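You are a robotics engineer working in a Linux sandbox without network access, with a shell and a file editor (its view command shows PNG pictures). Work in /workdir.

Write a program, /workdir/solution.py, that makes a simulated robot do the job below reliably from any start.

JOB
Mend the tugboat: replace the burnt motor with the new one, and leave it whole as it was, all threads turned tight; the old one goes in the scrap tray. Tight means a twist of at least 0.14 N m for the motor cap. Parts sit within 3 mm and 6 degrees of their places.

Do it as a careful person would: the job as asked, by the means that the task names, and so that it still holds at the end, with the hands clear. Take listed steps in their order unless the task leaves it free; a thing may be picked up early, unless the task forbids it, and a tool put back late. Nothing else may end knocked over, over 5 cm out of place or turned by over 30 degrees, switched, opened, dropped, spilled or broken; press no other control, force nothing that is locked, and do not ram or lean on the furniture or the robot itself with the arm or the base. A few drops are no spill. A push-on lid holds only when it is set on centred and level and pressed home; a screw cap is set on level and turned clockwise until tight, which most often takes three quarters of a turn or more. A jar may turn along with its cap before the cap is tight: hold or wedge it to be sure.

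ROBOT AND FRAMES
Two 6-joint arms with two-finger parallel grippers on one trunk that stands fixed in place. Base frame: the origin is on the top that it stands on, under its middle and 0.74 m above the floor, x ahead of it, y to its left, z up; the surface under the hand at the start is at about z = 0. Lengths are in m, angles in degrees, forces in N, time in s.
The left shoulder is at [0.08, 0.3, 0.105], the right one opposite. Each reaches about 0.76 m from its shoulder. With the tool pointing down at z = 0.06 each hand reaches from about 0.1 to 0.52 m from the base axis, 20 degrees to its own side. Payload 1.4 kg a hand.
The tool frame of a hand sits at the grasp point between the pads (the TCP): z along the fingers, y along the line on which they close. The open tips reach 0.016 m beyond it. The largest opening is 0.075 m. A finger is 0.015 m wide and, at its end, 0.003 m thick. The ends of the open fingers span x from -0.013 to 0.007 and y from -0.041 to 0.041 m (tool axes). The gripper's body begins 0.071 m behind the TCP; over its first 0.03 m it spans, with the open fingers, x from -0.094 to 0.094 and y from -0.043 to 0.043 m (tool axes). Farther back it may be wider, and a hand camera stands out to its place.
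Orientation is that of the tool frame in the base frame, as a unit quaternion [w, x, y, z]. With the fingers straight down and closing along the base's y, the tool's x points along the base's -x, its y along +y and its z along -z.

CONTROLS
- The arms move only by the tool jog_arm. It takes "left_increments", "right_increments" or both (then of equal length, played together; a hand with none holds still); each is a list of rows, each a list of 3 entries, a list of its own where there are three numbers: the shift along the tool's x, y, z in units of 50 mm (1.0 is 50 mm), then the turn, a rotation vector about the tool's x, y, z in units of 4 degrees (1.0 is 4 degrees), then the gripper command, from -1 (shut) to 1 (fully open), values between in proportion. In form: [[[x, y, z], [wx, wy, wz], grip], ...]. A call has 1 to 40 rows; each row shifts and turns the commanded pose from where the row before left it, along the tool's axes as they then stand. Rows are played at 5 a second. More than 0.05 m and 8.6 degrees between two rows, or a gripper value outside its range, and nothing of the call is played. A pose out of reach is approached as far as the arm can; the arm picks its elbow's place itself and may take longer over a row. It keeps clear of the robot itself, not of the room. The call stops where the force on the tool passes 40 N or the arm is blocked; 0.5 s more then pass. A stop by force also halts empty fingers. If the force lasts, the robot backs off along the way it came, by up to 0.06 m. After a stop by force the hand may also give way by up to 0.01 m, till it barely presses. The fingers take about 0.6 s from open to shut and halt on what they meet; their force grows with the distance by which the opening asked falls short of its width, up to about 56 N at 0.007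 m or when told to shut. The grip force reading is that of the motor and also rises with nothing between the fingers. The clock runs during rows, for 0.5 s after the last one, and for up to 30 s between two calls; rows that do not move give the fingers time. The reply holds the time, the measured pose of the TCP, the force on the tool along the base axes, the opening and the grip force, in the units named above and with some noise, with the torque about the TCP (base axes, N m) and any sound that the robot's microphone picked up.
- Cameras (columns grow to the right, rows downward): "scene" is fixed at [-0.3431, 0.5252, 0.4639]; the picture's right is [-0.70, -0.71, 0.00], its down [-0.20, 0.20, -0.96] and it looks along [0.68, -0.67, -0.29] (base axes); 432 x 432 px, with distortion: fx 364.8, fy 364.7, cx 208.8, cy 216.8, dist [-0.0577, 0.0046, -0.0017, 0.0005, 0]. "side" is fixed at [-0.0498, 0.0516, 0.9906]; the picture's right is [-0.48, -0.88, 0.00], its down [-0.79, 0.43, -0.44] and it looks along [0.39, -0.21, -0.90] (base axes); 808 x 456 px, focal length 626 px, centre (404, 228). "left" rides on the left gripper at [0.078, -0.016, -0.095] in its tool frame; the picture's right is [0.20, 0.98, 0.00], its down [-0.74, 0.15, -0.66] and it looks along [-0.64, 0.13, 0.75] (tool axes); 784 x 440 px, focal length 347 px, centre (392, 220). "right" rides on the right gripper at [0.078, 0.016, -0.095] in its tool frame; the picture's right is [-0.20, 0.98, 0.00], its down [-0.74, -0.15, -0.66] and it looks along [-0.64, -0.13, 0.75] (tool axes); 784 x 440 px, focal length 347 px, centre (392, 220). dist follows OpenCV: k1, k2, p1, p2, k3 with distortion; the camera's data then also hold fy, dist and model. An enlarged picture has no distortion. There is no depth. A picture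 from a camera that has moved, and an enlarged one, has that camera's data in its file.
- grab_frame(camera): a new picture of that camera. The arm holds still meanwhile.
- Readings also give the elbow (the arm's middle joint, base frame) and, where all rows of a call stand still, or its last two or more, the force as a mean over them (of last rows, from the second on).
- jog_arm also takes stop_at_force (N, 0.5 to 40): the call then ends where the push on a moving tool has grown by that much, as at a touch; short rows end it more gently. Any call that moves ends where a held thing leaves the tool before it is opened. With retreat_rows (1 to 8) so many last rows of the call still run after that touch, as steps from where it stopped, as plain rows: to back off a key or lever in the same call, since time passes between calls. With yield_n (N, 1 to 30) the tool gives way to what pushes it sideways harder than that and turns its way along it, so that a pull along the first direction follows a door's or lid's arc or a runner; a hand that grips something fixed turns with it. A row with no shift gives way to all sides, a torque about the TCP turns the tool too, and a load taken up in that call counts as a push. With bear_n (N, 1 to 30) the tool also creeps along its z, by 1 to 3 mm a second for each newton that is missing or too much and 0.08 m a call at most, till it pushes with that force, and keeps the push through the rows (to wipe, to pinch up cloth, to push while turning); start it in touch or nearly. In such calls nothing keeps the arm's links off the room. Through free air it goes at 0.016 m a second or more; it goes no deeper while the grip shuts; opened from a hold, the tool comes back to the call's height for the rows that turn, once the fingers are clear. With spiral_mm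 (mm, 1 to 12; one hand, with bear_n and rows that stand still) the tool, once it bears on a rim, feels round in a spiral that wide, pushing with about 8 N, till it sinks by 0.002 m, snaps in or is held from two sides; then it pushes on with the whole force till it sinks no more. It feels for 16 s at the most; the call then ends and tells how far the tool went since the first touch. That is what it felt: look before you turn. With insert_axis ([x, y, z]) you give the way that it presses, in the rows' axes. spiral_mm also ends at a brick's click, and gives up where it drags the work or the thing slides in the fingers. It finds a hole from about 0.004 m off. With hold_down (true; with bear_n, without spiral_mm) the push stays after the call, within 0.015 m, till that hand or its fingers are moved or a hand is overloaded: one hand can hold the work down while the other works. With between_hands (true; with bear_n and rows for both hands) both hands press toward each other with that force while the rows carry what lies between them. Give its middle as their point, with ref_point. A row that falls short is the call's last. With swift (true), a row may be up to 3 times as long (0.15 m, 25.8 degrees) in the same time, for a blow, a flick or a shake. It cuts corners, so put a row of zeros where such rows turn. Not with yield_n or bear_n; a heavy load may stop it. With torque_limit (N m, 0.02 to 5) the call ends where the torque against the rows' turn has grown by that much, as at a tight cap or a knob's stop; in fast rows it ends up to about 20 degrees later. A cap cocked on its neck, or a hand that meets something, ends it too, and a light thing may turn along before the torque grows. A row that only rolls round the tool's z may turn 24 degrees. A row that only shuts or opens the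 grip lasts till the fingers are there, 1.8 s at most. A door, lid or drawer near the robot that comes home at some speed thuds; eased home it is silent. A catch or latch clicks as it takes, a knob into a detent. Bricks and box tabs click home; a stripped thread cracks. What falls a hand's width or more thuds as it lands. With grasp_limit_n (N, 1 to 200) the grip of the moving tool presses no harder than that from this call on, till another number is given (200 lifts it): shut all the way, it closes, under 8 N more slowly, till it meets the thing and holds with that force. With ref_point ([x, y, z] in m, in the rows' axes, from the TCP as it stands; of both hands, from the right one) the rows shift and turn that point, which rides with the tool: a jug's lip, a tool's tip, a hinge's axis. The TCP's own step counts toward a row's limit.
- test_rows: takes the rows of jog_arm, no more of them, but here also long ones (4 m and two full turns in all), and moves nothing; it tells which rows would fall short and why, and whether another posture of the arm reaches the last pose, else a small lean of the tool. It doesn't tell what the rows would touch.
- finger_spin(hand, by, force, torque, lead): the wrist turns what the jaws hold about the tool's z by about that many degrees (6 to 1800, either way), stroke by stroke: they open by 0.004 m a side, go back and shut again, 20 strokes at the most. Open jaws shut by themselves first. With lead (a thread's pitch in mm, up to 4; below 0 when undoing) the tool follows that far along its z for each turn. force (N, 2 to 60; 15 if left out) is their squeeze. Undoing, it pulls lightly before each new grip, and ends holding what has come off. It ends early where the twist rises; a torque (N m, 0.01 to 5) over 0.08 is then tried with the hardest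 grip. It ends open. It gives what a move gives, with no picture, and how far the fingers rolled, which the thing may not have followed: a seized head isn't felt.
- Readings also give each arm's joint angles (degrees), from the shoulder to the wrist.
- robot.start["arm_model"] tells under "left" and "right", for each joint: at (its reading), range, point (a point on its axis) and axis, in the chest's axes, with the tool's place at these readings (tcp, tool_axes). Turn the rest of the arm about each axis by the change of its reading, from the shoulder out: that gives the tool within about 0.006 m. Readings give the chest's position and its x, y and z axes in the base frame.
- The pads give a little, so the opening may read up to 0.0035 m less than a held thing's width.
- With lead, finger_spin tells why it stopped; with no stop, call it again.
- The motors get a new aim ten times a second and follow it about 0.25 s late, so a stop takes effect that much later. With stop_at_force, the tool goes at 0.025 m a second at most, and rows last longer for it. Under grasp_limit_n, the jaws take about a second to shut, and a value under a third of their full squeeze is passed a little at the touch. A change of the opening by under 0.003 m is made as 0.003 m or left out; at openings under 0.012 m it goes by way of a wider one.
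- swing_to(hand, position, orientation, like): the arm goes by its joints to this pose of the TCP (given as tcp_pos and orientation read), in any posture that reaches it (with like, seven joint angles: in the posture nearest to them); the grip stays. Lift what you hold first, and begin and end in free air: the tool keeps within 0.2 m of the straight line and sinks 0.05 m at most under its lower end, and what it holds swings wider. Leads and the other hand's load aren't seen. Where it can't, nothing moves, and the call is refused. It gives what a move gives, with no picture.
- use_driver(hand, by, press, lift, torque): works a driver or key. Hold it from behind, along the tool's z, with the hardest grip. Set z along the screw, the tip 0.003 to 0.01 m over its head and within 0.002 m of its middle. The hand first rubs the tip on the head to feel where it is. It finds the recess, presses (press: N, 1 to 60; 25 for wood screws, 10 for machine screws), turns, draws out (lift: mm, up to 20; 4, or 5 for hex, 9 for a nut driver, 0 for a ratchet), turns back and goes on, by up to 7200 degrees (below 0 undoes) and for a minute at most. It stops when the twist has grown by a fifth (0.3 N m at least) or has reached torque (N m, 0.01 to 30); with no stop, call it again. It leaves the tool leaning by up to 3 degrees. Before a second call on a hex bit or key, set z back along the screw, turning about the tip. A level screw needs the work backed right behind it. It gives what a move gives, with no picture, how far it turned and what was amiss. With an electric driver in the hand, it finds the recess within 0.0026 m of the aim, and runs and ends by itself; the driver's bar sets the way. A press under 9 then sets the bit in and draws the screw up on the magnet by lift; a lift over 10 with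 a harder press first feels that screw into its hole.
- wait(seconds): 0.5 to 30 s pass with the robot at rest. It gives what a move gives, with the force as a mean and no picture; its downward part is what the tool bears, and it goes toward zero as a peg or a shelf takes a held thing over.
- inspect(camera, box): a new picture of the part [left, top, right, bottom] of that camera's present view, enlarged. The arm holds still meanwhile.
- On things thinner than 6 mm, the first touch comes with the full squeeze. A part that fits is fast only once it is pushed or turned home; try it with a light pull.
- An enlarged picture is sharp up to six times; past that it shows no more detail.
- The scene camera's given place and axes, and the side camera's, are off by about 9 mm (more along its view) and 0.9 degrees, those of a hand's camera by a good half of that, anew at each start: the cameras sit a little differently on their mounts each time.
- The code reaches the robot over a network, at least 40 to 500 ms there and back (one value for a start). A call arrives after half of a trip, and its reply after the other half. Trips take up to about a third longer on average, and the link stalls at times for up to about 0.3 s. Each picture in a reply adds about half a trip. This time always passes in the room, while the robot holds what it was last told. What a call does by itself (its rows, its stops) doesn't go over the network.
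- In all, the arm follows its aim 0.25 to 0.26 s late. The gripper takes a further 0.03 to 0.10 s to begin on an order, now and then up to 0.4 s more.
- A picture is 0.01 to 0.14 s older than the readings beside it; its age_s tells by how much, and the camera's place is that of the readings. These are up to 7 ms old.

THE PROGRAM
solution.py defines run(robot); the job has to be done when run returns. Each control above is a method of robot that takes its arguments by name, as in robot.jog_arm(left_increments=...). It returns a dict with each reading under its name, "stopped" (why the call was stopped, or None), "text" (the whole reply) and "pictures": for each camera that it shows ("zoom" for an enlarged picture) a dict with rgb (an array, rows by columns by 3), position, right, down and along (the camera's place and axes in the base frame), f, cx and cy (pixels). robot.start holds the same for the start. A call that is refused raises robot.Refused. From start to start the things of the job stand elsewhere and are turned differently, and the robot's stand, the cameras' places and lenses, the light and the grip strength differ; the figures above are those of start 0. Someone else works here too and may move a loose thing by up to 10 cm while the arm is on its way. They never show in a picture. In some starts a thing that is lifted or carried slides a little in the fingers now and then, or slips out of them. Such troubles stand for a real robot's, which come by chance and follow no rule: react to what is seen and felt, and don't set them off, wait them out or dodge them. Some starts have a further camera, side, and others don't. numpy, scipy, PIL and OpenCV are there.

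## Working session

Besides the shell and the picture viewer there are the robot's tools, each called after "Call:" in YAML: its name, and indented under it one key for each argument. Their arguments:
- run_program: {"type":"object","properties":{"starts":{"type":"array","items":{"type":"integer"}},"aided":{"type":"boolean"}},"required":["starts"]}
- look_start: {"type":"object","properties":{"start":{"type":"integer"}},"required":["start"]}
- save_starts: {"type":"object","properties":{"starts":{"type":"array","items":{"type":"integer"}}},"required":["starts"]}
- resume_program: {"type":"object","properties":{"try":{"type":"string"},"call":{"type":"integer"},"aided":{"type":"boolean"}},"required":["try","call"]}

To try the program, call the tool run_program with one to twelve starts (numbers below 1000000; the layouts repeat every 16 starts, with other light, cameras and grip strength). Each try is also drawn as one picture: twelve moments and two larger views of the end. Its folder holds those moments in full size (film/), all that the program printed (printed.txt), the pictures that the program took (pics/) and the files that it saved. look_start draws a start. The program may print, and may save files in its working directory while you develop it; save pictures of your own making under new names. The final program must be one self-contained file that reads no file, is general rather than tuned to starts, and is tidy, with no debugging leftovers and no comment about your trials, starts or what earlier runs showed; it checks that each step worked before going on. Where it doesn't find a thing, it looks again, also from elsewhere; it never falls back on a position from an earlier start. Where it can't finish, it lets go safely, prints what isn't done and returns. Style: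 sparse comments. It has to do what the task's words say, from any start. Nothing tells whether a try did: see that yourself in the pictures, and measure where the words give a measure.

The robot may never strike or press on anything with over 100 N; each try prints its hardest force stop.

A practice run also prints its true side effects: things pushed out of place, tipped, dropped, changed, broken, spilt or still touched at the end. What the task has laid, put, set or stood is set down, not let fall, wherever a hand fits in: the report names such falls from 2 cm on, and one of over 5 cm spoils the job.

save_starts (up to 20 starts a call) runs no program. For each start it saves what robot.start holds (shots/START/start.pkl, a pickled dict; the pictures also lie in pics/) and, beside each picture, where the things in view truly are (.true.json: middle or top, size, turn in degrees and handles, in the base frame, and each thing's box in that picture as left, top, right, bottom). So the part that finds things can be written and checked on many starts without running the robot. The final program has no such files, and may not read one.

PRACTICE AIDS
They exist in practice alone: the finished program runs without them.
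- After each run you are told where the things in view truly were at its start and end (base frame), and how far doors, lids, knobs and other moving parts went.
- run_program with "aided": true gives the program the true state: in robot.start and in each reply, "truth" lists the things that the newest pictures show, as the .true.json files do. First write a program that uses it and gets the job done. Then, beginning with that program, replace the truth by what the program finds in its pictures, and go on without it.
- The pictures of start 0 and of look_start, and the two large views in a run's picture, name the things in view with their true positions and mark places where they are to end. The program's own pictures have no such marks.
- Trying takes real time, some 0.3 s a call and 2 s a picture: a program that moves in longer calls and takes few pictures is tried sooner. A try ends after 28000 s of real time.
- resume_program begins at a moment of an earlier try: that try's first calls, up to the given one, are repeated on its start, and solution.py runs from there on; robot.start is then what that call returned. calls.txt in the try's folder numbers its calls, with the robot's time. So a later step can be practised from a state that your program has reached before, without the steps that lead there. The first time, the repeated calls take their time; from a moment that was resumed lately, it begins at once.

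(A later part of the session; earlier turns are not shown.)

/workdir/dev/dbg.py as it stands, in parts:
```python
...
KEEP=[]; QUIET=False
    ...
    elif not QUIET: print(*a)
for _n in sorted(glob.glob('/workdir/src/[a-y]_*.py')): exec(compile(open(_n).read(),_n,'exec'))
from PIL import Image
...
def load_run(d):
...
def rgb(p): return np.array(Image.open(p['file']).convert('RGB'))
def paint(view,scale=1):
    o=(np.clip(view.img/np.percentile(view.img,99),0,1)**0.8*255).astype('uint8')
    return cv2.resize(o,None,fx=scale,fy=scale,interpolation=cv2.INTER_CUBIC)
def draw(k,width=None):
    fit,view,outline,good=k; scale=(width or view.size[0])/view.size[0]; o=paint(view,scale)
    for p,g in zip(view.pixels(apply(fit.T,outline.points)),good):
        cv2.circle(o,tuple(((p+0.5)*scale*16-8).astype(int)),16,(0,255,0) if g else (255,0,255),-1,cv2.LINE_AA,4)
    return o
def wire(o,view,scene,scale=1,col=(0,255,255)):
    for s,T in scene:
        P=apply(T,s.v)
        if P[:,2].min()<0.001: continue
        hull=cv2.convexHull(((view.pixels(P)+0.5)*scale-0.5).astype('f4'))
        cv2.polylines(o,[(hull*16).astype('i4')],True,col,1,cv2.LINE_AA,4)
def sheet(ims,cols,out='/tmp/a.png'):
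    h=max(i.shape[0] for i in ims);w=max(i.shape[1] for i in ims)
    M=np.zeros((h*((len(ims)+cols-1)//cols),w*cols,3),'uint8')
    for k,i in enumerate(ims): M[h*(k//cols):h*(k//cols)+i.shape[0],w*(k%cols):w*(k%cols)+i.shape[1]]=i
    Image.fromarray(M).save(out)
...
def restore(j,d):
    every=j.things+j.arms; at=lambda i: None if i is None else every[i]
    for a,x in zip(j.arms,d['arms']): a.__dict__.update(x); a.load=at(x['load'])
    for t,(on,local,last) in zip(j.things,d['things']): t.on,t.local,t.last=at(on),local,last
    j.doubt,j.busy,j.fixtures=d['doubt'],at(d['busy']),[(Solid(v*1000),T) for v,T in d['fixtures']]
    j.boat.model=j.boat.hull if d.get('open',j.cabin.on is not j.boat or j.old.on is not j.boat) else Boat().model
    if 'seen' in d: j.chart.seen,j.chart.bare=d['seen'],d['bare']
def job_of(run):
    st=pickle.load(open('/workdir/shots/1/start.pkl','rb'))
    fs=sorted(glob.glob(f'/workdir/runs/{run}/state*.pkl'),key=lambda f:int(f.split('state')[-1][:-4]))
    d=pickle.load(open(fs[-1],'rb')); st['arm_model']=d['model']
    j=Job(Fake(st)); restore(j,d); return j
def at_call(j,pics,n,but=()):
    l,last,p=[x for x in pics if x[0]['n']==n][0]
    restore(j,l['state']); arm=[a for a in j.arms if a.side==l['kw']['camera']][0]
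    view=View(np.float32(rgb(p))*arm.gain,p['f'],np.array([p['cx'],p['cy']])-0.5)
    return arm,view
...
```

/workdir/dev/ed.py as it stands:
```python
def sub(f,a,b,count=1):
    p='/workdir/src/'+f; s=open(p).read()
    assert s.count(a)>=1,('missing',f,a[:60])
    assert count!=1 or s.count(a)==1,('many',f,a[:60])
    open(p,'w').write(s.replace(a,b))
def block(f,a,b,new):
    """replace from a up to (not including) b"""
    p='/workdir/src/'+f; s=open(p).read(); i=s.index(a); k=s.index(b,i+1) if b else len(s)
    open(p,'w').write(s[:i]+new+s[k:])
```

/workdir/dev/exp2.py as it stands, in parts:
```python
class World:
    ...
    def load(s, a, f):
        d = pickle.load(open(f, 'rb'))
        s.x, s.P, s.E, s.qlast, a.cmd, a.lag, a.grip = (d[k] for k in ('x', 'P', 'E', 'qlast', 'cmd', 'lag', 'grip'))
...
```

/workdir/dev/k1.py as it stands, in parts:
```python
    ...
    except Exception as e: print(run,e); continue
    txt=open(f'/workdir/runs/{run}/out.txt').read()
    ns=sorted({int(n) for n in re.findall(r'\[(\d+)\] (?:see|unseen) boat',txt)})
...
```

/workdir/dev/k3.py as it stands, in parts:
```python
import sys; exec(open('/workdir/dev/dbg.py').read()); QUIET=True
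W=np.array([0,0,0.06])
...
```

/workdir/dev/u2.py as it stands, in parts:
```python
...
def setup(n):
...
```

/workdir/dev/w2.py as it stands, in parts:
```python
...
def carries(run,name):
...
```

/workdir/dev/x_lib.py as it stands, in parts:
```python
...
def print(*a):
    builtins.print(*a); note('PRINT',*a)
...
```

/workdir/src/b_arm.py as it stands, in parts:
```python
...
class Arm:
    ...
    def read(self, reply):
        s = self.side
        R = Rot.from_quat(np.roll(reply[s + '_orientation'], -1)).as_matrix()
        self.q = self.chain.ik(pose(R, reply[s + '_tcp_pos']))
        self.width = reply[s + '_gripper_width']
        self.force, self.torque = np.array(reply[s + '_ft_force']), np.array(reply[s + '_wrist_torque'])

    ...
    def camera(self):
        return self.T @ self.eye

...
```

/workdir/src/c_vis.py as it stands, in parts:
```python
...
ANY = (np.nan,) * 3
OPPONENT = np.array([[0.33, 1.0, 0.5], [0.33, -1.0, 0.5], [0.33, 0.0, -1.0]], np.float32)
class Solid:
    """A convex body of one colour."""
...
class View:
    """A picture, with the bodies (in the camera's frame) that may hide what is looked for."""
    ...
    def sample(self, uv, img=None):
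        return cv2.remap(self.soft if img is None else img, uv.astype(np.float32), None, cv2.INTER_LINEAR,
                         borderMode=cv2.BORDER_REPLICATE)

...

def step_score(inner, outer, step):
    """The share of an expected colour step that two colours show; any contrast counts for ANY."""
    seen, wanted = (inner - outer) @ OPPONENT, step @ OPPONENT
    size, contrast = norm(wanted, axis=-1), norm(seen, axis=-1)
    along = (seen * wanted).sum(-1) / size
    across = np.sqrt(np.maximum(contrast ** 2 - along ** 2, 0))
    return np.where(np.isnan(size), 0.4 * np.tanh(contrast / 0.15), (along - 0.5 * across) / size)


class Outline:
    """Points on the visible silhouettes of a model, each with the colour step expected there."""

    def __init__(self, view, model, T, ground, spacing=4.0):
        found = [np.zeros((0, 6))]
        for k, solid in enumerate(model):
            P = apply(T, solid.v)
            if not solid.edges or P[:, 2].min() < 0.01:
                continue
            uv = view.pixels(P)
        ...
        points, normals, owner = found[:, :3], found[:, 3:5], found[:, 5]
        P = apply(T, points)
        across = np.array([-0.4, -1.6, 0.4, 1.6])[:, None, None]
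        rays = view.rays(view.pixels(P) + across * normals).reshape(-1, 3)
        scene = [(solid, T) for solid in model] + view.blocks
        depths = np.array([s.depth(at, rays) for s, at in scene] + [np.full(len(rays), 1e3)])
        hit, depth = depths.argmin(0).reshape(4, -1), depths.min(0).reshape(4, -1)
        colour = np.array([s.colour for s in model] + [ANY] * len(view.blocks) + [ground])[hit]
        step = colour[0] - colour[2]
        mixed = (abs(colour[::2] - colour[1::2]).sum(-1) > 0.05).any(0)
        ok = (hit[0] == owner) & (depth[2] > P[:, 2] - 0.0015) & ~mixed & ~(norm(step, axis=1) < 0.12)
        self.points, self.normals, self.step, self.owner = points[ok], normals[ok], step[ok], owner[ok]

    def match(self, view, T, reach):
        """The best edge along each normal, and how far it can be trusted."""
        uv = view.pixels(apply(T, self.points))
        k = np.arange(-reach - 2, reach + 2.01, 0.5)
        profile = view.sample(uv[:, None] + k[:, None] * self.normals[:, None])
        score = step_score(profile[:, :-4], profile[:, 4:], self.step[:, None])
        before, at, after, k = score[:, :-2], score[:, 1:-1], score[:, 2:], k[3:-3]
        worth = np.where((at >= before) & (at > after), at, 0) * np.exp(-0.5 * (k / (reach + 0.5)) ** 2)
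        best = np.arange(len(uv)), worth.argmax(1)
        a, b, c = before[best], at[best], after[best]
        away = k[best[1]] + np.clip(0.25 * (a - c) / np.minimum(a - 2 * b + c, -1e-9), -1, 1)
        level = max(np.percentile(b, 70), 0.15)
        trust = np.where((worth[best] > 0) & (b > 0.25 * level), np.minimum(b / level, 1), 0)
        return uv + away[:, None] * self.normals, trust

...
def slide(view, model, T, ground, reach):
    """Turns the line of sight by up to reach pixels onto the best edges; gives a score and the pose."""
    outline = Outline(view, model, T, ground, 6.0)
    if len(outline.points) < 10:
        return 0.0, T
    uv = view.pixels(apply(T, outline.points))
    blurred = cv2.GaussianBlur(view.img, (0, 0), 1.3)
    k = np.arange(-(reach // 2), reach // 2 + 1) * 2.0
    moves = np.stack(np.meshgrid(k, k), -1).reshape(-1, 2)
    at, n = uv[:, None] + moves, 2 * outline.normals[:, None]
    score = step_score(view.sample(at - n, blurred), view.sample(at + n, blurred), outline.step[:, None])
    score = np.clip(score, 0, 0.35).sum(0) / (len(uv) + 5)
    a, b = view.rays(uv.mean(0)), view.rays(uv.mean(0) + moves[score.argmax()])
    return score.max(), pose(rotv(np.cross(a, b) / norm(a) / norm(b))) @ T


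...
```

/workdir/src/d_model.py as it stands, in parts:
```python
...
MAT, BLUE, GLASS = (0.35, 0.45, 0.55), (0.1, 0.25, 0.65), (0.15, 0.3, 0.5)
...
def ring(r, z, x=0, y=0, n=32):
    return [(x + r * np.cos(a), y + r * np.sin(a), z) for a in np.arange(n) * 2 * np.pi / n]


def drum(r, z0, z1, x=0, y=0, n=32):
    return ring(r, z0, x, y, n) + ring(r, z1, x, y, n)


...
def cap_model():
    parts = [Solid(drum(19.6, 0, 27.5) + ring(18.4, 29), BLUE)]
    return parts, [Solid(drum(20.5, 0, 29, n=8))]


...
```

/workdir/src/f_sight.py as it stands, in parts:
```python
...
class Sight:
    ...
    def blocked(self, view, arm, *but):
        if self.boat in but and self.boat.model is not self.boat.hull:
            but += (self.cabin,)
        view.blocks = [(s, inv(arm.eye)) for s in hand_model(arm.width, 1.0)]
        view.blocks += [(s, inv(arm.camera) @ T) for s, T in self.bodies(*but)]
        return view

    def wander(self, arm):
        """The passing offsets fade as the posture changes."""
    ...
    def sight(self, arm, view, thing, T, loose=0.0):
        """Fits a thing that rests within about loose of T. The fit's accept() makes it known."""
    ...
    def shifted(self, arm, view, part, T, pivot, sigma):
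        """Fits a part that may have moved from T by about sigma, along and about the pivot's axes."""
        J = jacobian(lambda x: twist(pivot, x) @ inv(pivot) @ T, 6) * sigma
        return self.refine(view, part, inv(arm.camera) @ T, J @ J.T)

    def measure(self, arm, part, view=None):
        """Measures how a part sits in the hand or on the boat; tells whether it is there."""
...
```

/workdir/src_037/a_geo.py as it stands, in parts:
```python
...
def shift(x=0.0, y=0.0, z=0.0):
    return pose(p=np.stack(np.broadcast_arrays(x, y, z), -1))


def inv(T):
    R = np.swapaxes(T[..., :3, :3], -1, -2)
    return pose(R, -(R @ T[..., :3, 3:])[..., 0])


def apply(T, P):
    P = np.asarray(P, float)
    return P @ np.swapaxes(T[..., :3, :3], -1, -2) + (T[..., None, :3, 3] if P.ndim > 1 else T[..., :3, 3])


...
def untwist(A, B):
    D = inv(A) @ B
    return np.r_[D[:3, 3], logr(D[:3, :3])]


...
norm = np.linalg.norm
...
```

View /tmp/a.png

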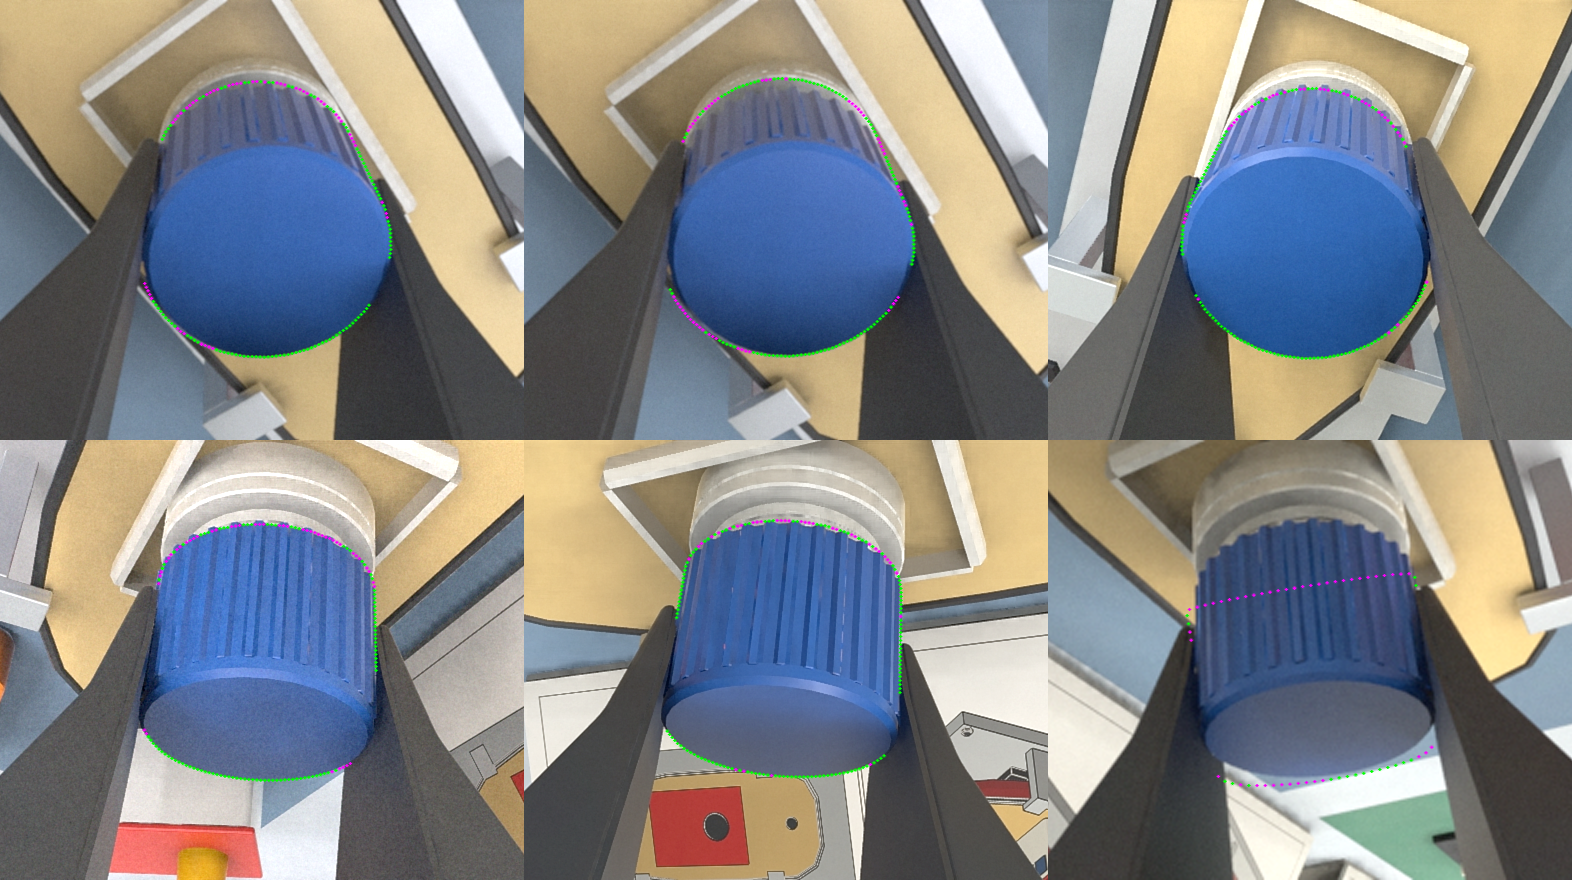

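```bash
cd /workdir/dev; cat > w8.py <<'E'
# cached benchmark of the cap in hand near the neck
import sys,re; __name__='x'; exec(open('/workdir/dev/w2.py').read())
CACHE='/tmp/capbench.pkl'
if not os.path.exists(CACHE):
    D=[]
    for run in sorted(glob.glob('/workdir/runs/037*')+glob.glob('/workdir/runs/040*')+glob.glob('/workdir/runs/034*')+glob.glob('/workdir/runs/033*')):
        run=os.path.basename(run)
        try: j,log,pics,by,part,cs=carries(run,'cap')
        except Exception as e: print(run,e); continue
        for c in cs:
            seq=[]
            for n in c[:14]:
                l,last,p=[x for x in pics if x[0]['n']==n][0]
                t=[t for t in by[n]['r'].get('truth',[]) if t['name']=='motor cap']
                seq.append((n,l['state'],l['kw']['camera'],{k:p[k] for k in('file','f','cx','cy')},t[0] if t else None))
            D.append((run,seq))
    pickle.dump(D,open(CACHE,'wb'))
D=pickle.load(open(CACHE,'rb')); J={}
def bench(name,model=None,verbose=False,setup=None,every=1):
    res=[]
    for run,seq in D[::every]:
        j=J.get(run) or J.setdefault(run,job_of(run)); local=None; row=[]
        if model: j.cap.model=model
        if setup: setup(j)
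        for n,state,cam,p,t in seq:
            restore(j,state); arm=[a for a in j.arms if a.side==cam][0]; j.wander(arm)
            view=View(np.float32(rgb(p))*arm.gain,p['f'],np.array([p['cx'],p['cy']])-0.5)
            if local is not None: j.cap.local=local
            before=j.cap.local; ok=j.measure(arm,j.cap,view); local=j.cap.local
            T=inv(j.boat.T)@j.cap.T; c=apply(T,[0,0,0.0145])
            if t and norm(c[:2])<0.02:
                on=t['centre'][2]==0.077 and t['tilt']==0
                row.append((n,local is not before,np.degrees(np.arccos(min(T[2,2],1)))-t['tilt'],(c[2]-t['centre'][2])*1e3,on,norm(T[:2,3])*1e3))
        res+=row
        if verbose and row: print(run,' '.join(f'{n}{"" if ok else "X"}:{a:.0f}/{z:.1f}' for n,ok,a,z,on,m in row))
    A=np.array(res,float); O=A[A[:,4]>0]
    print(name,'n',len(A),'upd',A[:,1].mean().round(3),'tilt',np.sqrt((A[:,2]**2).mean()).round(2),'z',A[:,3].mean().round(2),A[:,3].std().round(2),'>1.5',(abs(A[:,3])>1.5).sum(),'| on',len(O),'z',O[:,3].mean().round(2),O[:,3].std().round(2),np.sort(O[:,3])[-3:].round(1),'miss',np.sqrt((O[:,5]**2).mean()).round(2),np.sort(O[:,5])[-3:].round(1),flush=True)
E
cat > /tmp/t.py <<'E'
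exec(open('/workdir/dev/w8.py').read())
t=time.time(); bench('now',verbose=True); print(time.time()-t)
bench('face',[Solid(drum(19.6,0,27.5)+ring(18.4,28.98),BLUE),Solid(drum(18.4,28.98,29),ANY)])
E
OMP_NUM_THREADS=1 python3 /tmp/t.py
```

```text
033_start35 155:1/0.1
033_start35 261:0/0.4 264:1/0.7 267:-1/0.0 270:-1/0.1 273:2/0.4 276:-0/0.7 279:0/0.6 282:-1/1.0 285:0/1.1 288:1/1.1 291:1/0.0 294:1/0.0
033_start38 140:0/0.8
033_start38 235:0/1.2 238:-0/0.7 241:1/0.3 244:-0/0.7 247:0/0.3 250:0/0.4 253:1/-0.1 256:1/-0.1
033_start39 123:-0/1.6
033_start39 232:-1/0.6 235:-1/0.6 238:-0/0.8 241:0/1.2 244:-1/0.5 247:-1/1.4 250:0/0.4 253:1/1.3 256:-0/0.6 259:0/0.6 262:0/0.4 265:0/0.4
034_start48 137:1/1.1
034_start48 528:1/0.8 531:1/0.5 534:1/0.8 537:1/0.3 540:1/0.0 543:1/0.6 546:1/-0.3 549:1/-0.4 552:1/-0.3
034_start49 126:1/2.4
034_start49 211:-1/0.3 214:-0/0.4 217:-1/0.1 220:1/0.0 223:1/0.0
034_start52 162:2/0.6
034_start53 130:1/1.2
034_start53 236:-1/1.1 239:-2/0.4 242:-2/0.5 245:-2/0.5 248:-0/0.7 251:-0/1.0 254:1/1.0 257:-0/0.9 260:-0/1.0 263:2/0.2 266:1/0.1
034_start56 129:0/1.4
034_start56 230:0/0.8 233:-1/1.4 236:-1/1.1 239:2/0.7 242:-1/0.9 245:0/1.0 248:-0/1.2 251:0/0.5 254:0/0.5
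034_start58 135:1/1.2
034_start58 308:0/0.8 311:-0/0.3 314:-1/0.4 317:-0/0.4 320:-0/1.2 323:-0/0.1 326:1/0.1
037_start64 119:1/1.3
037_start64 271:0/0.3 274:-1/1.2 277:-1/1.0 280:0/0.2 283:2/-0.2
037_start66 115:2/-0.9
037_start66 193:-0/0.3 196:1/0.1 199:-3/0.5 202:-3/-0.0 205:2/-0.2 208:3/0.4
037_start68 155:0/-0.3
037_start68 245:-2/0.5 248:-2/0.5 251:0/0.3 254:-2/0.7 257:-1/0.4 260:-2/0.4 263:-2/0.8 266:-1/0.9 269:2/0.3 272:2/0.3
037_start73 133:0/0.5
037_start73 207:-0/0.8 210:-1/1.2 213:-0/0.4 216:-1/1.1 219:-0/0.4 222:1/0.2 225:1/1.1 228:-0/0.4 231:0/1.0 234:1/0.1
037_start75 176:1/-0.7
037_start75 271:-1/1.0 274:-0/0.3 277:0/0.9 280:-0/1.0 283:-2/0.8 286:-2/0.7 289:0/0.1
037_start76 135:2/0.7
037_start76 223:-1/0.8 226:-1/0.5 229:-1/0.4 232:2/0.3 235:3/0.2
037_start77 132:2/2.0
037_start77 281:-1/0.5 284:-2/0.5 287:-3/1.0 290:-1/1.4 293:-1/0.4 296:2/0.3 299:2/0.2
037_start78 128:-0/1.3
037_start78 207:-0/0.7 210:0/0.0 213:-0/0.4 216:0/0.8 219:2/-0.1 222:2/-0.1
040_start80 125:-0/2.2
040_start80 229:1/1.5 232:0/0.8 235:0/1.3 238:0/0.5 241:0/0.5
040_start81 121:2/2.0
040_start81 230:-0/0.4 233:1/-0.0 236:-1/0.1 239:0/1.0 242:1/0.0
040_start83 126:1/2.0
040_start83 208:-2/1.3 211:-1/1.1 214:-1/0.9 217:1/0.6 220:1/0.5
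040_start85 130:1/1.7
040_start85 232:-1/1.3 235:0/0.4 238:-0/1.1 241:-3/0.7 244:1/0.4 247:2/0.2
040_start86 192:1/0.8
040_start86 272:-3/1.3 275:-4/0.9 278:-4/1.4 281:-5/0.4 284:-6/0.8 287:-2/1.3
040_start87 142:0/1.1
040_start87 248:-2/1.1 251:-1/2.0 254:-2/1.4 257:-2/0.7 260:-1/1.6 263:3/2.2 266:4/2.5 269:4/3.1 272:4/3.5 275:3/3.8 278:4/3.8 281:3/3.9 284:3/3.7
040_start88 167:1/-0.4
040_start88 263:-0/0.7 266:-3/0.9 269:-2/0.7 272:-4/-0.1 275:-2/1.2 278:3/2.2 281:2/1.3 284:2/0.5 287:3/-0.1
040_start90 194:1/1.3
040_start90 403:-1/0.4 406:-0/0.7 409:-0/0.8 412:1/3.2 415:2/0.4 418:2/0.3
040_start95 168:1/1.2
040_start95 277:-1/0.8 280:-2/1.4 283:-2/1.1 286:-2/0.7 289:-1/0.9 292:-1/0.9 295:2/0.2 298:2/0.2
040_start98 122:1/0.3
now n 219 upd 1.0 tilt 1.56 z 0.77 0.75 >1.5 20 | on 54 z 0.77 1.22 [3.8 3.8 3.9] miss 1.74 [4.3 4.5 4.6]
21.04686403274536
face n 219 upd 0.995 tilt 0.64 z 0.9 0.88 >1.5 27 | on 54 z 1.1 1.49 [4. 4. 4.] miss 1.89 [4.2 4.2 4.3]
```

```bash
cd /workdir/dev; cat > /tmp/t.py <<'E'
exec(open('/workdir/dev/w8.py').read())
def M(r=19.6,rf=18.4,z=27.5,top=ANY): return [Solid(drum(r,0,z)+ring(rf,28.98),BLUE),Solid(drum(rf,28.98,29),top)]
def g(c):
    def f(j): j.cap.ground=c
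    return f
import sys
V={'a':[('face rf18.7',M(rf=18.7),None),('face r19.9',M(19.9,18.7),None),('face r20.1',M(20.1,18.7,27),None),('face rf18.1',M(rf=18.1),None)],
   'b':[('white',cap_model()[0],g((0.6,0.55,0.45))),('grey',cap_model()[0],g((0.45,0.45,0.45))),('face white',M(),g((0.6,0.55,0.45))),('face grey',M(),g((0.45,0.45,0.45)))]}
for name,m,s in V[sys.argv[1]]: bench(name,m,setup=s)
E
export OMP_NUM_THREADS=1; python3 /tmp/t.py a > /tmp/a.txt & python3 /tmp/t.py b; wait; cat /tmp/a.txt
```

```text
white n 219 upd 0.772 tilt 1.75 z 0.8 0.87 >1.5 29 | on 54 z 0.78 1.25 [3.6 3.9 5. ] miss 1.87 [4.8 4.9 4.9]
grey n 219 upd 0.781 tilt 1.83 z 0.8 0.85 >1.5 28 | on 54 z 0.77 1.22 [3.6 3.9 4.9] miss 1.86 [4.8 4.9 5.2]
face white n 219 upd 0.995 tilt 0.63 z 0.88 0.91 >1.5 26 | on 54 z 1.11 1.5 [4. 4. 4.] miss 1.9 [4.2 4.2 4.3]
face grey n 219 upd 0.991 tilt 0.65 z 0.89 0.89 >1.5 26 | on 54 z 1.09 1.5 [4. 4. 4.] miss 1.88 [4.2 4.2 4.3]
face rf18.7 n 219 upd 0.995 tilt 0.79 z 0.55 0.84 >1.5 21 | on 54 z 0.67 1.25 [2.9 3.  3.1] miss 1.7 [3.6 3.7 3.9]
face r19.9 n 219 upd 1.0 tilt 0.7 z 0.12 0.8 >1.5 15 | on 54 z 0.26 1.29 [2.7 2.7 2.8] miss 1.48 [3.5 3.5 3.5]
face r20.1 n 219 upd 1.0 tilt 0.63 z -0.2 0.82 >1.5 18 | on 54 z -0.03 1.33 [2.6 2.6 2.6] miss 1.61 [3.2 3.2 3.3]
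face rf18.1 n 219 upd 0.927 tilt 0.65 z 0.9 1.02 >1.5 40 | on 54 z 0.88 1.58 [4.6 4.7 4.7] miss 1.72 [4.4 4.4 4.5]
```

```bash
cd /workdir/dev; cat > /tmp/t.py <<'E'
exec(open('/workdir/dev/w8.py').read())
def M(r=19.6,rf=18.4,z=27.5,top=ANY): return [Solid(drum(r,0,z)+ring(rf,28.98),BLUE),Solid(drum(rf,28.98,29),top)]
ims=[]
for run,seq in D:
  if run in('040_start87','040_start90','040_start88') and len(seq)>5:
    j=job_of(run); j.cap.model=M(19.9,18.7); local=None
    for n,state,cam,p,t in seq:
        restore(j,state); arm=[a for a in j.arms if a.side==cam][0]; j.wander(arm)
        view=View(np.float32(rgb(p))*arm.gain,p['f'],np.array([p['cx'],p['cy']])-0.5)
        if local is not None: j.cap.local=local
        j.measure(arm,j.cap,view); local=j.cap.local
        if (run[-2:],n) in(('87',275),('90',412),('88',278)):
            print(run,n,j.cap.height,view.size,view.f)
            o=draw(KEEP[-1],1568)[60:760,480:1120]; ims.append(o)
            o=paint(view,2)[60:760,480:1120].copy(); T=inv(arm.camera)@j.boat.T@j.cap.seat@shift(z=0.006)
            o2=paint(view,2); wire(o2,view,[(s,T) for s in j.cap.model],2); ims.append(o2[60:760,480:1120])
sheet(ims[::2]+ims[1::2],3)
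E
python3 /tmp/t.py
```

```text
040_start87 275 0.00925132383650968 [784 440] 695.4
040_start88 278 0.008529603945696178 [784 440] 720.7
040_start90 412 0.009061425866597313 [784 440] 817.9
```

View /tmp/a.png

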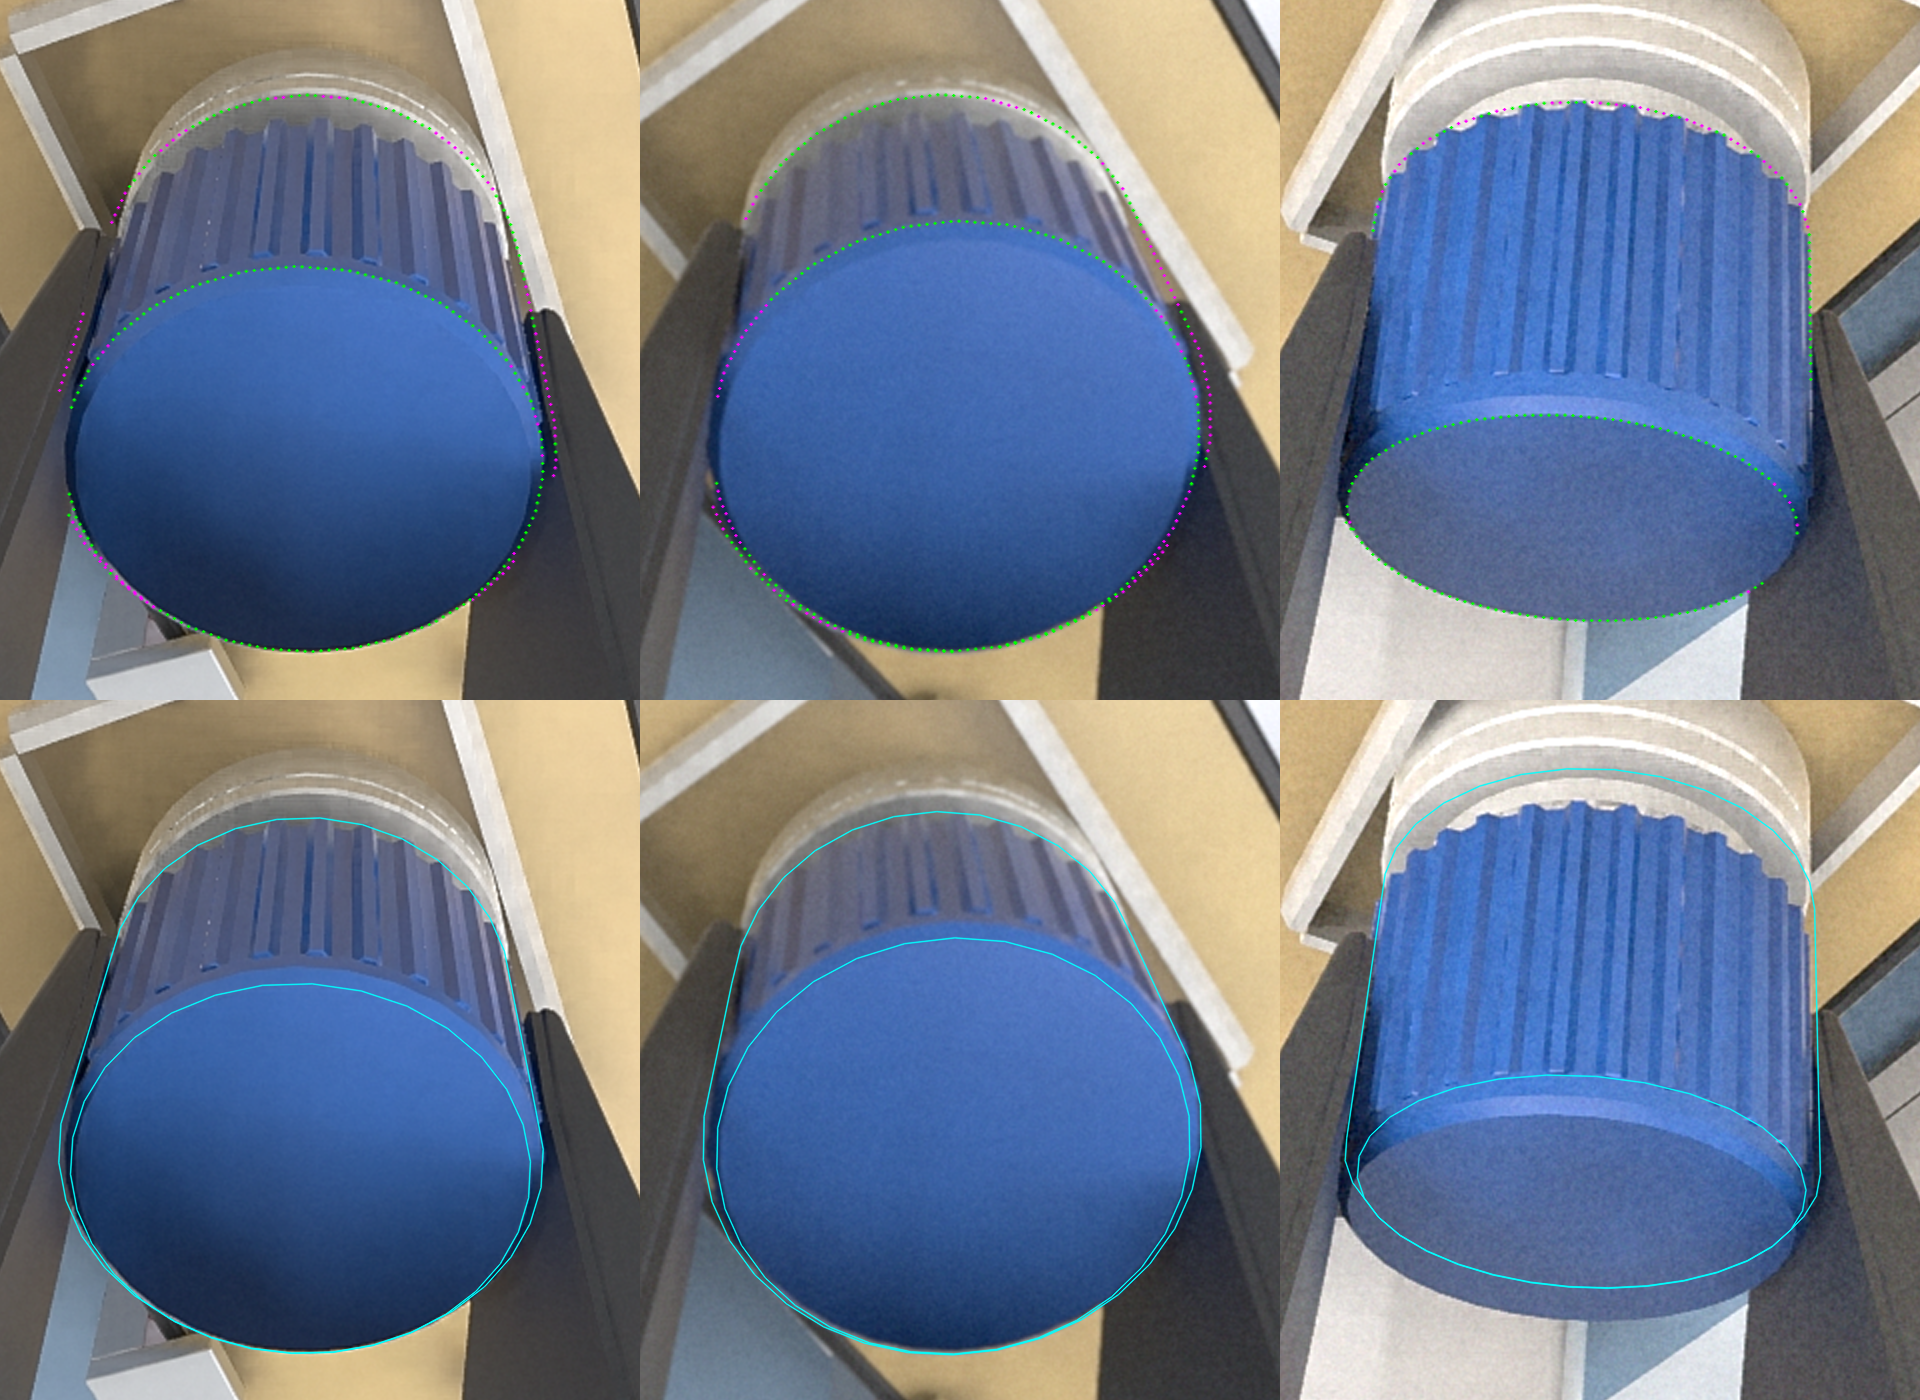

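```bash
cd /workdir/dev; cat > /tmp/t.py <<'E'
exec(open('/workdir/dev/w8.py').read())
import sys
old=step_score
def hue(k,mix):
    def f(inner,outer,step):
        d=(inner-outer); b=d[...,2]-0.5*(d[...,0]+d[...,1])
        if HUE_LOG:
            L=lambda c: (c[...,2]-0.5*(c[...,0]+c[...,1]))/(c.sum(-1)+0.3)
            b=L(inner)-L(outer)
        return 0.4*np.tanh(b/k)*(1-mix)+mix*old(inner,outer,step)
    return f
def C(r): return [Solid(drum(r,0,27.5)+ring(18.4,29),BLUE)]
V={'a':[(0,0.15,0,19.6),(0,0.08,0,19.6),(0,0.15,0.3,19.6),(0,0.15,0,19.8)],'b':[(1,0.1,0,19.6),(1,0.05,0,19.6),(1,0.1,0.3,19.6),(1,0.1,0,19.8)]}
for HUE_LOG,k,mix,r in V[sys.argv[1]]:
    step_score=hue(k,mix); bench(str((HUE_LOG,k,mix,r)),C(r))
E
export OMP_NUM_THREADS=1; python3 /tmp/t.py a > /tmp/a.txt & python3 /tmp/t.py b; wait; cat /tmp/a.txt
```

```text
(1, 0.1, 0, 19.6) n 219 upd 0.963 tilt 1.88 z 0.19 0.68 >1.5 9 | on 54 z -0.1 0.67 [1.2 1.2 2.8] miss 0.62 [1.2 1.3 1.4]
(1, 0.05, 0, 19.6) n 219 upd 0.973 tilt 1.97 z 0.15 0.67 >1.5 10 | on 54 z -0.14 0.64 [1.  1.2 2.7] miss 0.63 [1.1 1.3 1.3]
(1, 0.1, 0.3, 19.6) n 219 upd 0.986 tilt 1.65 z 0.25 0.63 >1.5 8 | on 54 z -0.02 0.64 [1.3 1.3 2.8] miss 0.57 [1.  1.1 1.2]
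(1, 0.1, 0, 19.8) n 219 upd 0.959 tilt 1.85 z -0.22 0.73 >1.5 10 | on 54 z -0.62 0.63 [0.1 0.3 2.5] miss 1.11 [1.8 1.9 2.6]
(0, 0.15, 0, 19.6) n 219 upd 0.854 tilt 1.69 z 0.62 0.7 >1.5 19 | on 54 z 0.18 0.6 [0.9 1.5 3.1] miss 0.82 [1.7 1.8 1.9]
(0, 0.08, 0, 19.6) n 219 upd 0.881 tilt 1.77 z 0.58 0.67 >1.5 15 | on 54 z 0.19 0.53 [1.  1.4 3.1] miss 0.74 [1.2 1.6 1.7]
(0, 0.15, 0.3, 19.6) n 219 upd 0.977 tilt 1.65 z 0.57 0.58 >1.5 10 | on 54 z 0.25 0.48 [0.7 1.  3.1] miss 0.73 [1.2 1.2 1.6]
(0, 0.15, 0, 19.8) n 219 upd 0.868 tilt 1.68 z 0.16 0.78 >1.5 12 | on 54 z -0.3 0.62 [0.3 0.8 2.8] miss 0.76 [1.4 1.4 1.8]
```

```bash
cd /workdir; cp -r src src_040; cat dev/ed.py; cat > /tmp/e.py <<'E'
exec(open('/workdir/dev/ed.py').read())
f='c_vis'
block(f,'def step_score','class Outline','''def step_score(seen, colour, ground):
    """How well a step of colour that is seen agrees with one from a ground to a body's colour. Where either
    is ANY, all contrast counts; for a vivid body chiefly that towards its own hue."""
    seen, wanted, hue = seen @ OPPONENT, (colour - ground) @ OPPONENT, colour @ OPPONENT * [0, 1, 1]
    size, contrast, vivid = norm(wanted, axis=-1), norm(seen, axis=-1), norm(hue, axis=-1)
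    along = (seen * wanted).sum(-1) / size
    across = np.sqrt(np.maximum(contrast ** 2 - along ** 2, 0))
    plain, tinted = np.tanh(contrast / 0.15), np.tanh((seen * hue).sum(-1) / np.maximum(vivid, 0.4) / 0.15)
    vague = np.where(vivid > 0.4, 0.12 * plain + 0.28 * tinted, 0.4 * plain)
    return np.where(np.isnan(size), vague, (along - 0.5 * across) / size)


''')
sub(f,'''        step = colour[0] - colour[2]
''','')
sub(f,"~(norm(step, axis=1) < 0.12)","~(norm(colour[0] - colour[2], axis=1) < 0.12)")
sub(f,"self.points, self.normals, self.step, self.owner = points[ok], normals[ok], step[ok], owner[ok]","self.points, self.normals, self.owner, self.colours = points[ok], normals[ok], owner[ok], colour[::2, ok, None]")
sub(f,"step_score(profile[:, :-4], profile[:, 4:], self.step[:, None])","step_score(profile[:, :-4] - profile[:, 4:], *self.colours)")
sub(f,"step_score(view.sample(at - n, blurred), view.sample(at + n, blurred), outline.step[:, None])","step_score(view.sample(at - n, blurred) - view.sample(at + n, blurred), *outline.colours)")
sub(f,"each with the colour step expected there","each with the colours expected inside and outside it")
E
python3 /tmp/e.py; cat > dev/r1.py <<'E'
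# regression: refit logged part frames; usage r1.py srcdir out runs...
import sys,re
exec(open('/workdir/dev/dbg.py').read().replace('/workdir/src/','/workdir/'+sys.argv[1]+'/')); QUIET=True
R={}
for run in sys.argv[3:]:
    run=os.path.basename(run); j=job_of(run); log,pics=load_run(run); by={l['n']:l for l in log}
    txt=open(f'/workdir/runs/{run}/out.txt').read(); tried=set(re.findall(r'\[(\d+)\] try',txt)); cnt={}
    for n,kind,name in re.findall(r'\[(\d+)\] (see|measure|unseen) (tray|cap|cabin|new motor|burnt motor)',txt):
        if n in tried: continue
        cnt[kind,name]=cnt.get((kind,name),0)+1
        if cnt[kind,name]>6 and cnt[kind,name]%4: continue
        n=int(n); arm,view=at_call(j,pics,n); j.wander(arm); part=[t for t in j.things if t.name==name][0]
        if part.local is None: continue
        view=j.blocked(view,arm,part)
        if part.on is None: fit=j.sight(arm,view,part,part.T,0.012)
        else:
            held=part.on is arm
            fit=j.shifted(arm,view,part,part.T,arm.T if held else part.T,j.IN_HAND if held else j.IN_SEAT)
        R[run,n]=(name,'table' if part.on is None else 'hand' if part.on is arm else 'boat',kind,fit.share,fit.count,apply(fit.T,part.middle),fit.T[:3,2])
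pickle.dump(R,open(sys.argv[2],'wb'))
E
cat > dev/r2.py <<'E'
import pickle,sys,numpy as np
A,B=[pickle.load(open(f,'rb')) for f in sys.argv[1:3]]; G={}
for k in A: G.setdefault(A[k][:2]+(A[k][2]=='unseen',),[]).append((k,A[k][3],B[k][3],np.linalg.norm(A[k][5]-B[k][5])*1e3))
for g,v in sorted(G.items()):
    a=np.array([x[1:] for x in v]); print(g,len(v),'share %.2f/%.2f -> %.2f/%.2f'%(a[:,0].mean(),a[:,0].min(),a[:,1].mean(),a[:,1].min()),'diff %.2f max %.1f'%(np.median(a[:,2]),a[:,2].max()),[(k[0][-2:],k[1],round(x,2),round(y,2),round(d,1)) for k,x,y,d in v if not g[2] and (y<0.55 or d>2)][:4])
E
export OMP_NUM_THREADS=1; python3 dev/r1.py src_040 /tmp/A.pkl runs/040* runs/037* & python3 dev/r1.py src /tmp/B.pkl runs/040* runs/037*; wait; python3 dev/r2.py /tmp/A.pkl /tmp/B.pkl | sed 's/np.float64//g'
```

```text
def sub(f,a,b,count=1):
    p='/workdir/src/'+f; s=open(p).read()
    assert s.count(a)>=1,('missing',f,a[:60])
    assert count!=1 or s.count(a)==1,('many',f,a[:60])
    open(p,'w').write(s.replace(a,b))
def block(f,a,b,new):
    """replace from a up to (not including) b"""
    p='/workdir/src/'+f; s=open(p).read(); i=s.index(a); k=s.index(b,i+1) if b else len(s)
    open(p,'w').write(s[:i]+new+s[k:])
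('burnt motor', 'boat', False) 79 share 0.78/0.66 -> 0.78/0.66 diff 0.00 max 0.0 []
('burnt motor', 'hand', False) 28 share 0.89/0.81 -> 0.89/0.81 diff 0.00 max 0.0 []
('burnt motor', 'table', False) 21 share 0.80/0.71 -> 0.80/0.71 diff 0.00 max 0.0 []
('cabin', 'boat', False) 94 share 0.95/0.77 -> 0.95/0.77 diff 0.00 max 0.0 []
('cabin', 'hand', False) 60 share 0.86/0.20 -> 0.86/0.20 diff 0.00 max 0.0 [('75', 417, (0.2), (0.2), (0.0))]
('cabin', 'table', False) 82 share 0.95/0.80 -> 0.95/0.80 diff 0.00 max 0.0 []
('cabin', 'table', True) 1 share 0.11/0.11 -> 0.11/0.11 diff 0.00 max 0.0 []
('cap', 'boat', False) 241 share 0.80/0.59 -> 0.80/0.59 diff 0.00 max 0.0 []
('cap', 'hand', False) 46 share 0.69/0.59 -> 0.69/0.59 diff 0.00 max 0.0 []
('cap', 'table', False) 79 share 0.70/0.56 -> 0.70/0.56 diff 0.00 max 0.0 []
('cap', 'table', True) 2 share 0.06/0.00 -> 0.06/0.00 diff 0.00 max 0.0 []
('new motor', 'boat', False) 5 share 0.75/0.28 -> 0.75/0.28 diff 0.00 max 0.0 [('77', 209, (0.28), (0.28), (0.0))]
('new motor', 'hand', False) 125 share 0.78/0.00 -> 0.78/0.00 diff 0.00 max 0.0 [('81', 183, (0.55), (0.55), (0.0)), ('90', 282, 0.0, 0.0, (0.0)), ('90', 341, 0.0, 0.0, (0.0)), ('64', 175, (0.49), (0.49), (0.0))]
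('new motor', 'table', False) 92 share 0.81/0.61 -> 0.81/0.61 diff 0.00 max 0.0 []
('new motor', 'table', True) 3 share 0.39/0.17 -> 0.39/0.17 diff 0.00 max 0.0 []
('tray', 'table', False) 18 share 0.88/0.82 -> 0.88/0.82 diff 0.00 max 0.0 []Traceback (most recent call last):
  File "/tmp/e.py", line 3, in <module>
    block(f,'def step_score','class Outline','''def step_score(seen, colour, ground):
    ~~~~~^^^^^^^^^^^^^^^^^^^^^^^^^^^^^^^^^^^^^^^^^^^^^^^^^^^^^^^^^^^^^^^^^^^^^^^^^^^^
        """How well a step of colour that is seen agrees with one from a ground to a body's colour. Where either
        ^^^^^^^^^^^^^^^^^^^^^^^^^^^^^^^^^^^^^^^^^^^^^^^^^^^^^^^^^^^^^^^^^^^^^^^^^^^^^^^^^^^^^^^^^^^^^^^^^^^^^^^^
    ...<9 lines>...
    
    
    ''')
    ^^^^
  File "<string>", line 8, in block
FileNotFoundError: [Errno 2] No such file or directory: '/workdir/src/c_vis'
```

```bash
cd /workdir; sed -i "s#p='/workdir/src/'+f;#p='/workdir/src/'+f.replace('.py','')+'.py';#" dev/ed.py; python3 /tmp/e.py && export OMP_NUM_THREADS=1 && { python3 dev/r1.py src /tmp/B1.pkl runs/040* & python3 dev/r1.py src /tmp/B2.pkl runs/037*; wait; python3 -c "
import pickle
pickle.dump({**pickle.load(open('/tmp/B1.pkl','rb')),**pickle.load(open('/tmp/B2.pkl','rb'))},open('/tmp/B.pkl','wb'))"; python3 dev/r2.py /tmp/A.pkl /tmp/B.pkl | sed 's/np.float64//g'; }
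```

```text
('burnt motor', 'boat', False) 79 share 0.78/0.66 -> 0.78/0.66 diff 0.00 max 0.0 []
('burnt motor', 'hand', False) 28 share 0.89/0.81 -> 0.89/0.81 diff 0.00 max 0.0 []
('burnt motor', 'table', False) 21 share 0.80/0.71 -> 0.80/0.71 diff 0.00 max 0.0 []
('cabin', 'boat', False) 94 share 0.95/0.77 -> 0.93/0.77 diff 0.06 max 0.5 []
('cabin', 'hand', False) 60 share 0.86/0.20 -> 0.85/0.22 diff 0.05 max 0.6 [('75', 417, (0.2), (0.22), (0.4))]
('cabin', 'table', False) 82 share 0.95/0.80 -> 0.95/0.82 diff 0.04 max 0.3 []
('cabin', 'table', True) 1 share 0.11/0.11 -> 0.09/0.09 diff 4.84 max 4.8 []
('cap', 'boat', False) 241 share 0.80/0.59 -> 0.73/0.41 diff 0.16 max 2.9 [('81', 70, (0.72), (0.63), (2.8)), ('81', 310, (0.59), (0.41), (0.1)), ('85', 59, (0.89), (0.55), (0.7)), ('90', 129, (0.64), (0.6), (2.9))]
('cap', 'hand', False) 46 share 0.69/0.59 -> 0.66/0.54 diff 0.30 max 3.7 [('81', 239, (0.71), (0.54), (0.3)), ('87', 272, (0.59), (0.68), (3.7)), ('87', 284, (0.62), (0.67), (3.7)), ('88', 287, (0.65), (0.54), (0.6))]
('cap', 'table', False) 79 share 0.70/0.56 -> 0.65/0.56 diff 0.19 max 1.3 []
('cap', 'table', True) 2 share 0.06/0.00 -> 0.03/0.00 diff 0.09 max 0.2 []
('new motor', 'boat', False) 5 share 0.75/0.28 -> 0.75/0.28 diff 0.00 max 0.0 [('77', 209, (0.28), (0.28), (0.0))]
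('new motor', 'hand', False) 125 share 0.78/0.00 -> 0.78/0.00 diff 0.00 max 0.7 [('90', 282, 0.0, 0.0, (0.0)), ('90', 341, 0.0, 0.0, (0.0)), ('64', 175, (0.49), (0.49), (0.0)), ('64', 178, (0.47), (0.47), (0.0))]
('new motor', 'table', False) 92 share 0.81/0.61 -> 0.81/0.61 diff 0.00 max 0.3 []
('new motor', 'table', True) 3 share 0.39/0.17 -> 0.39/0.17 diff 0.00 max 0.0 []
('tray', 'table', False) 18 share 0.88/0.82 -> 0.89/0.82 diff 0.12 max 0.4 []
```

```bash
cd /workdir; cat > /tmp/t.py <<'E'
import sys; exec(open('/workdir/dev/dbg.py').read()); QUIET=True
ims=[]
for run,n in (('81',310),('85',59),('81',70),('90',129),('81',239),('88',287)):
    run='040_start'+run; j=job_of(run); log,pics=load_run(run)
    arm,view=at_call(j,pics,n); j.wander(arm); part=j.cap; view=j.blocked(view,arm,part); held=part.on is arm
    fit=j.shifted(arm,view,part,part.T,arm.T if held else part.T,j.IN_HAND if held else j.IN_SEAT)
    print(run,n,fit.share,view.f,KEEP[-1][1].f,untwist(j.boat.T@part.seat,arm.camera@fit.T)[:3]*1e3)
    o=draw(KEEP[-1],784); ims.append(o[:,130:654])
sheet(ims,3)
E
python3 /tmp/t.py
```

```text
040_start81 310 0.4142857142857143 751.2 751.2 [1.31 0.92 3.78]
040_start85 59 0.5471698113207547 744.1 744.1 [-1.2   0.84  1.88]
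040_start81 70 0.6285714285714286 764.4 764.4 [-0.67 -0.19  2.84]
040_start90 129 0.6048780487804878 801.0 801.0 [-1.16  0.92  3.16]
040_start81 239 0.5416666666666666 769.3 769.3 [ 0.88 -0.19  8.7 ]
040_start88 287 0.5414012738853503 726.0 726.0 [ 0.74 -0.48  6.82]
```

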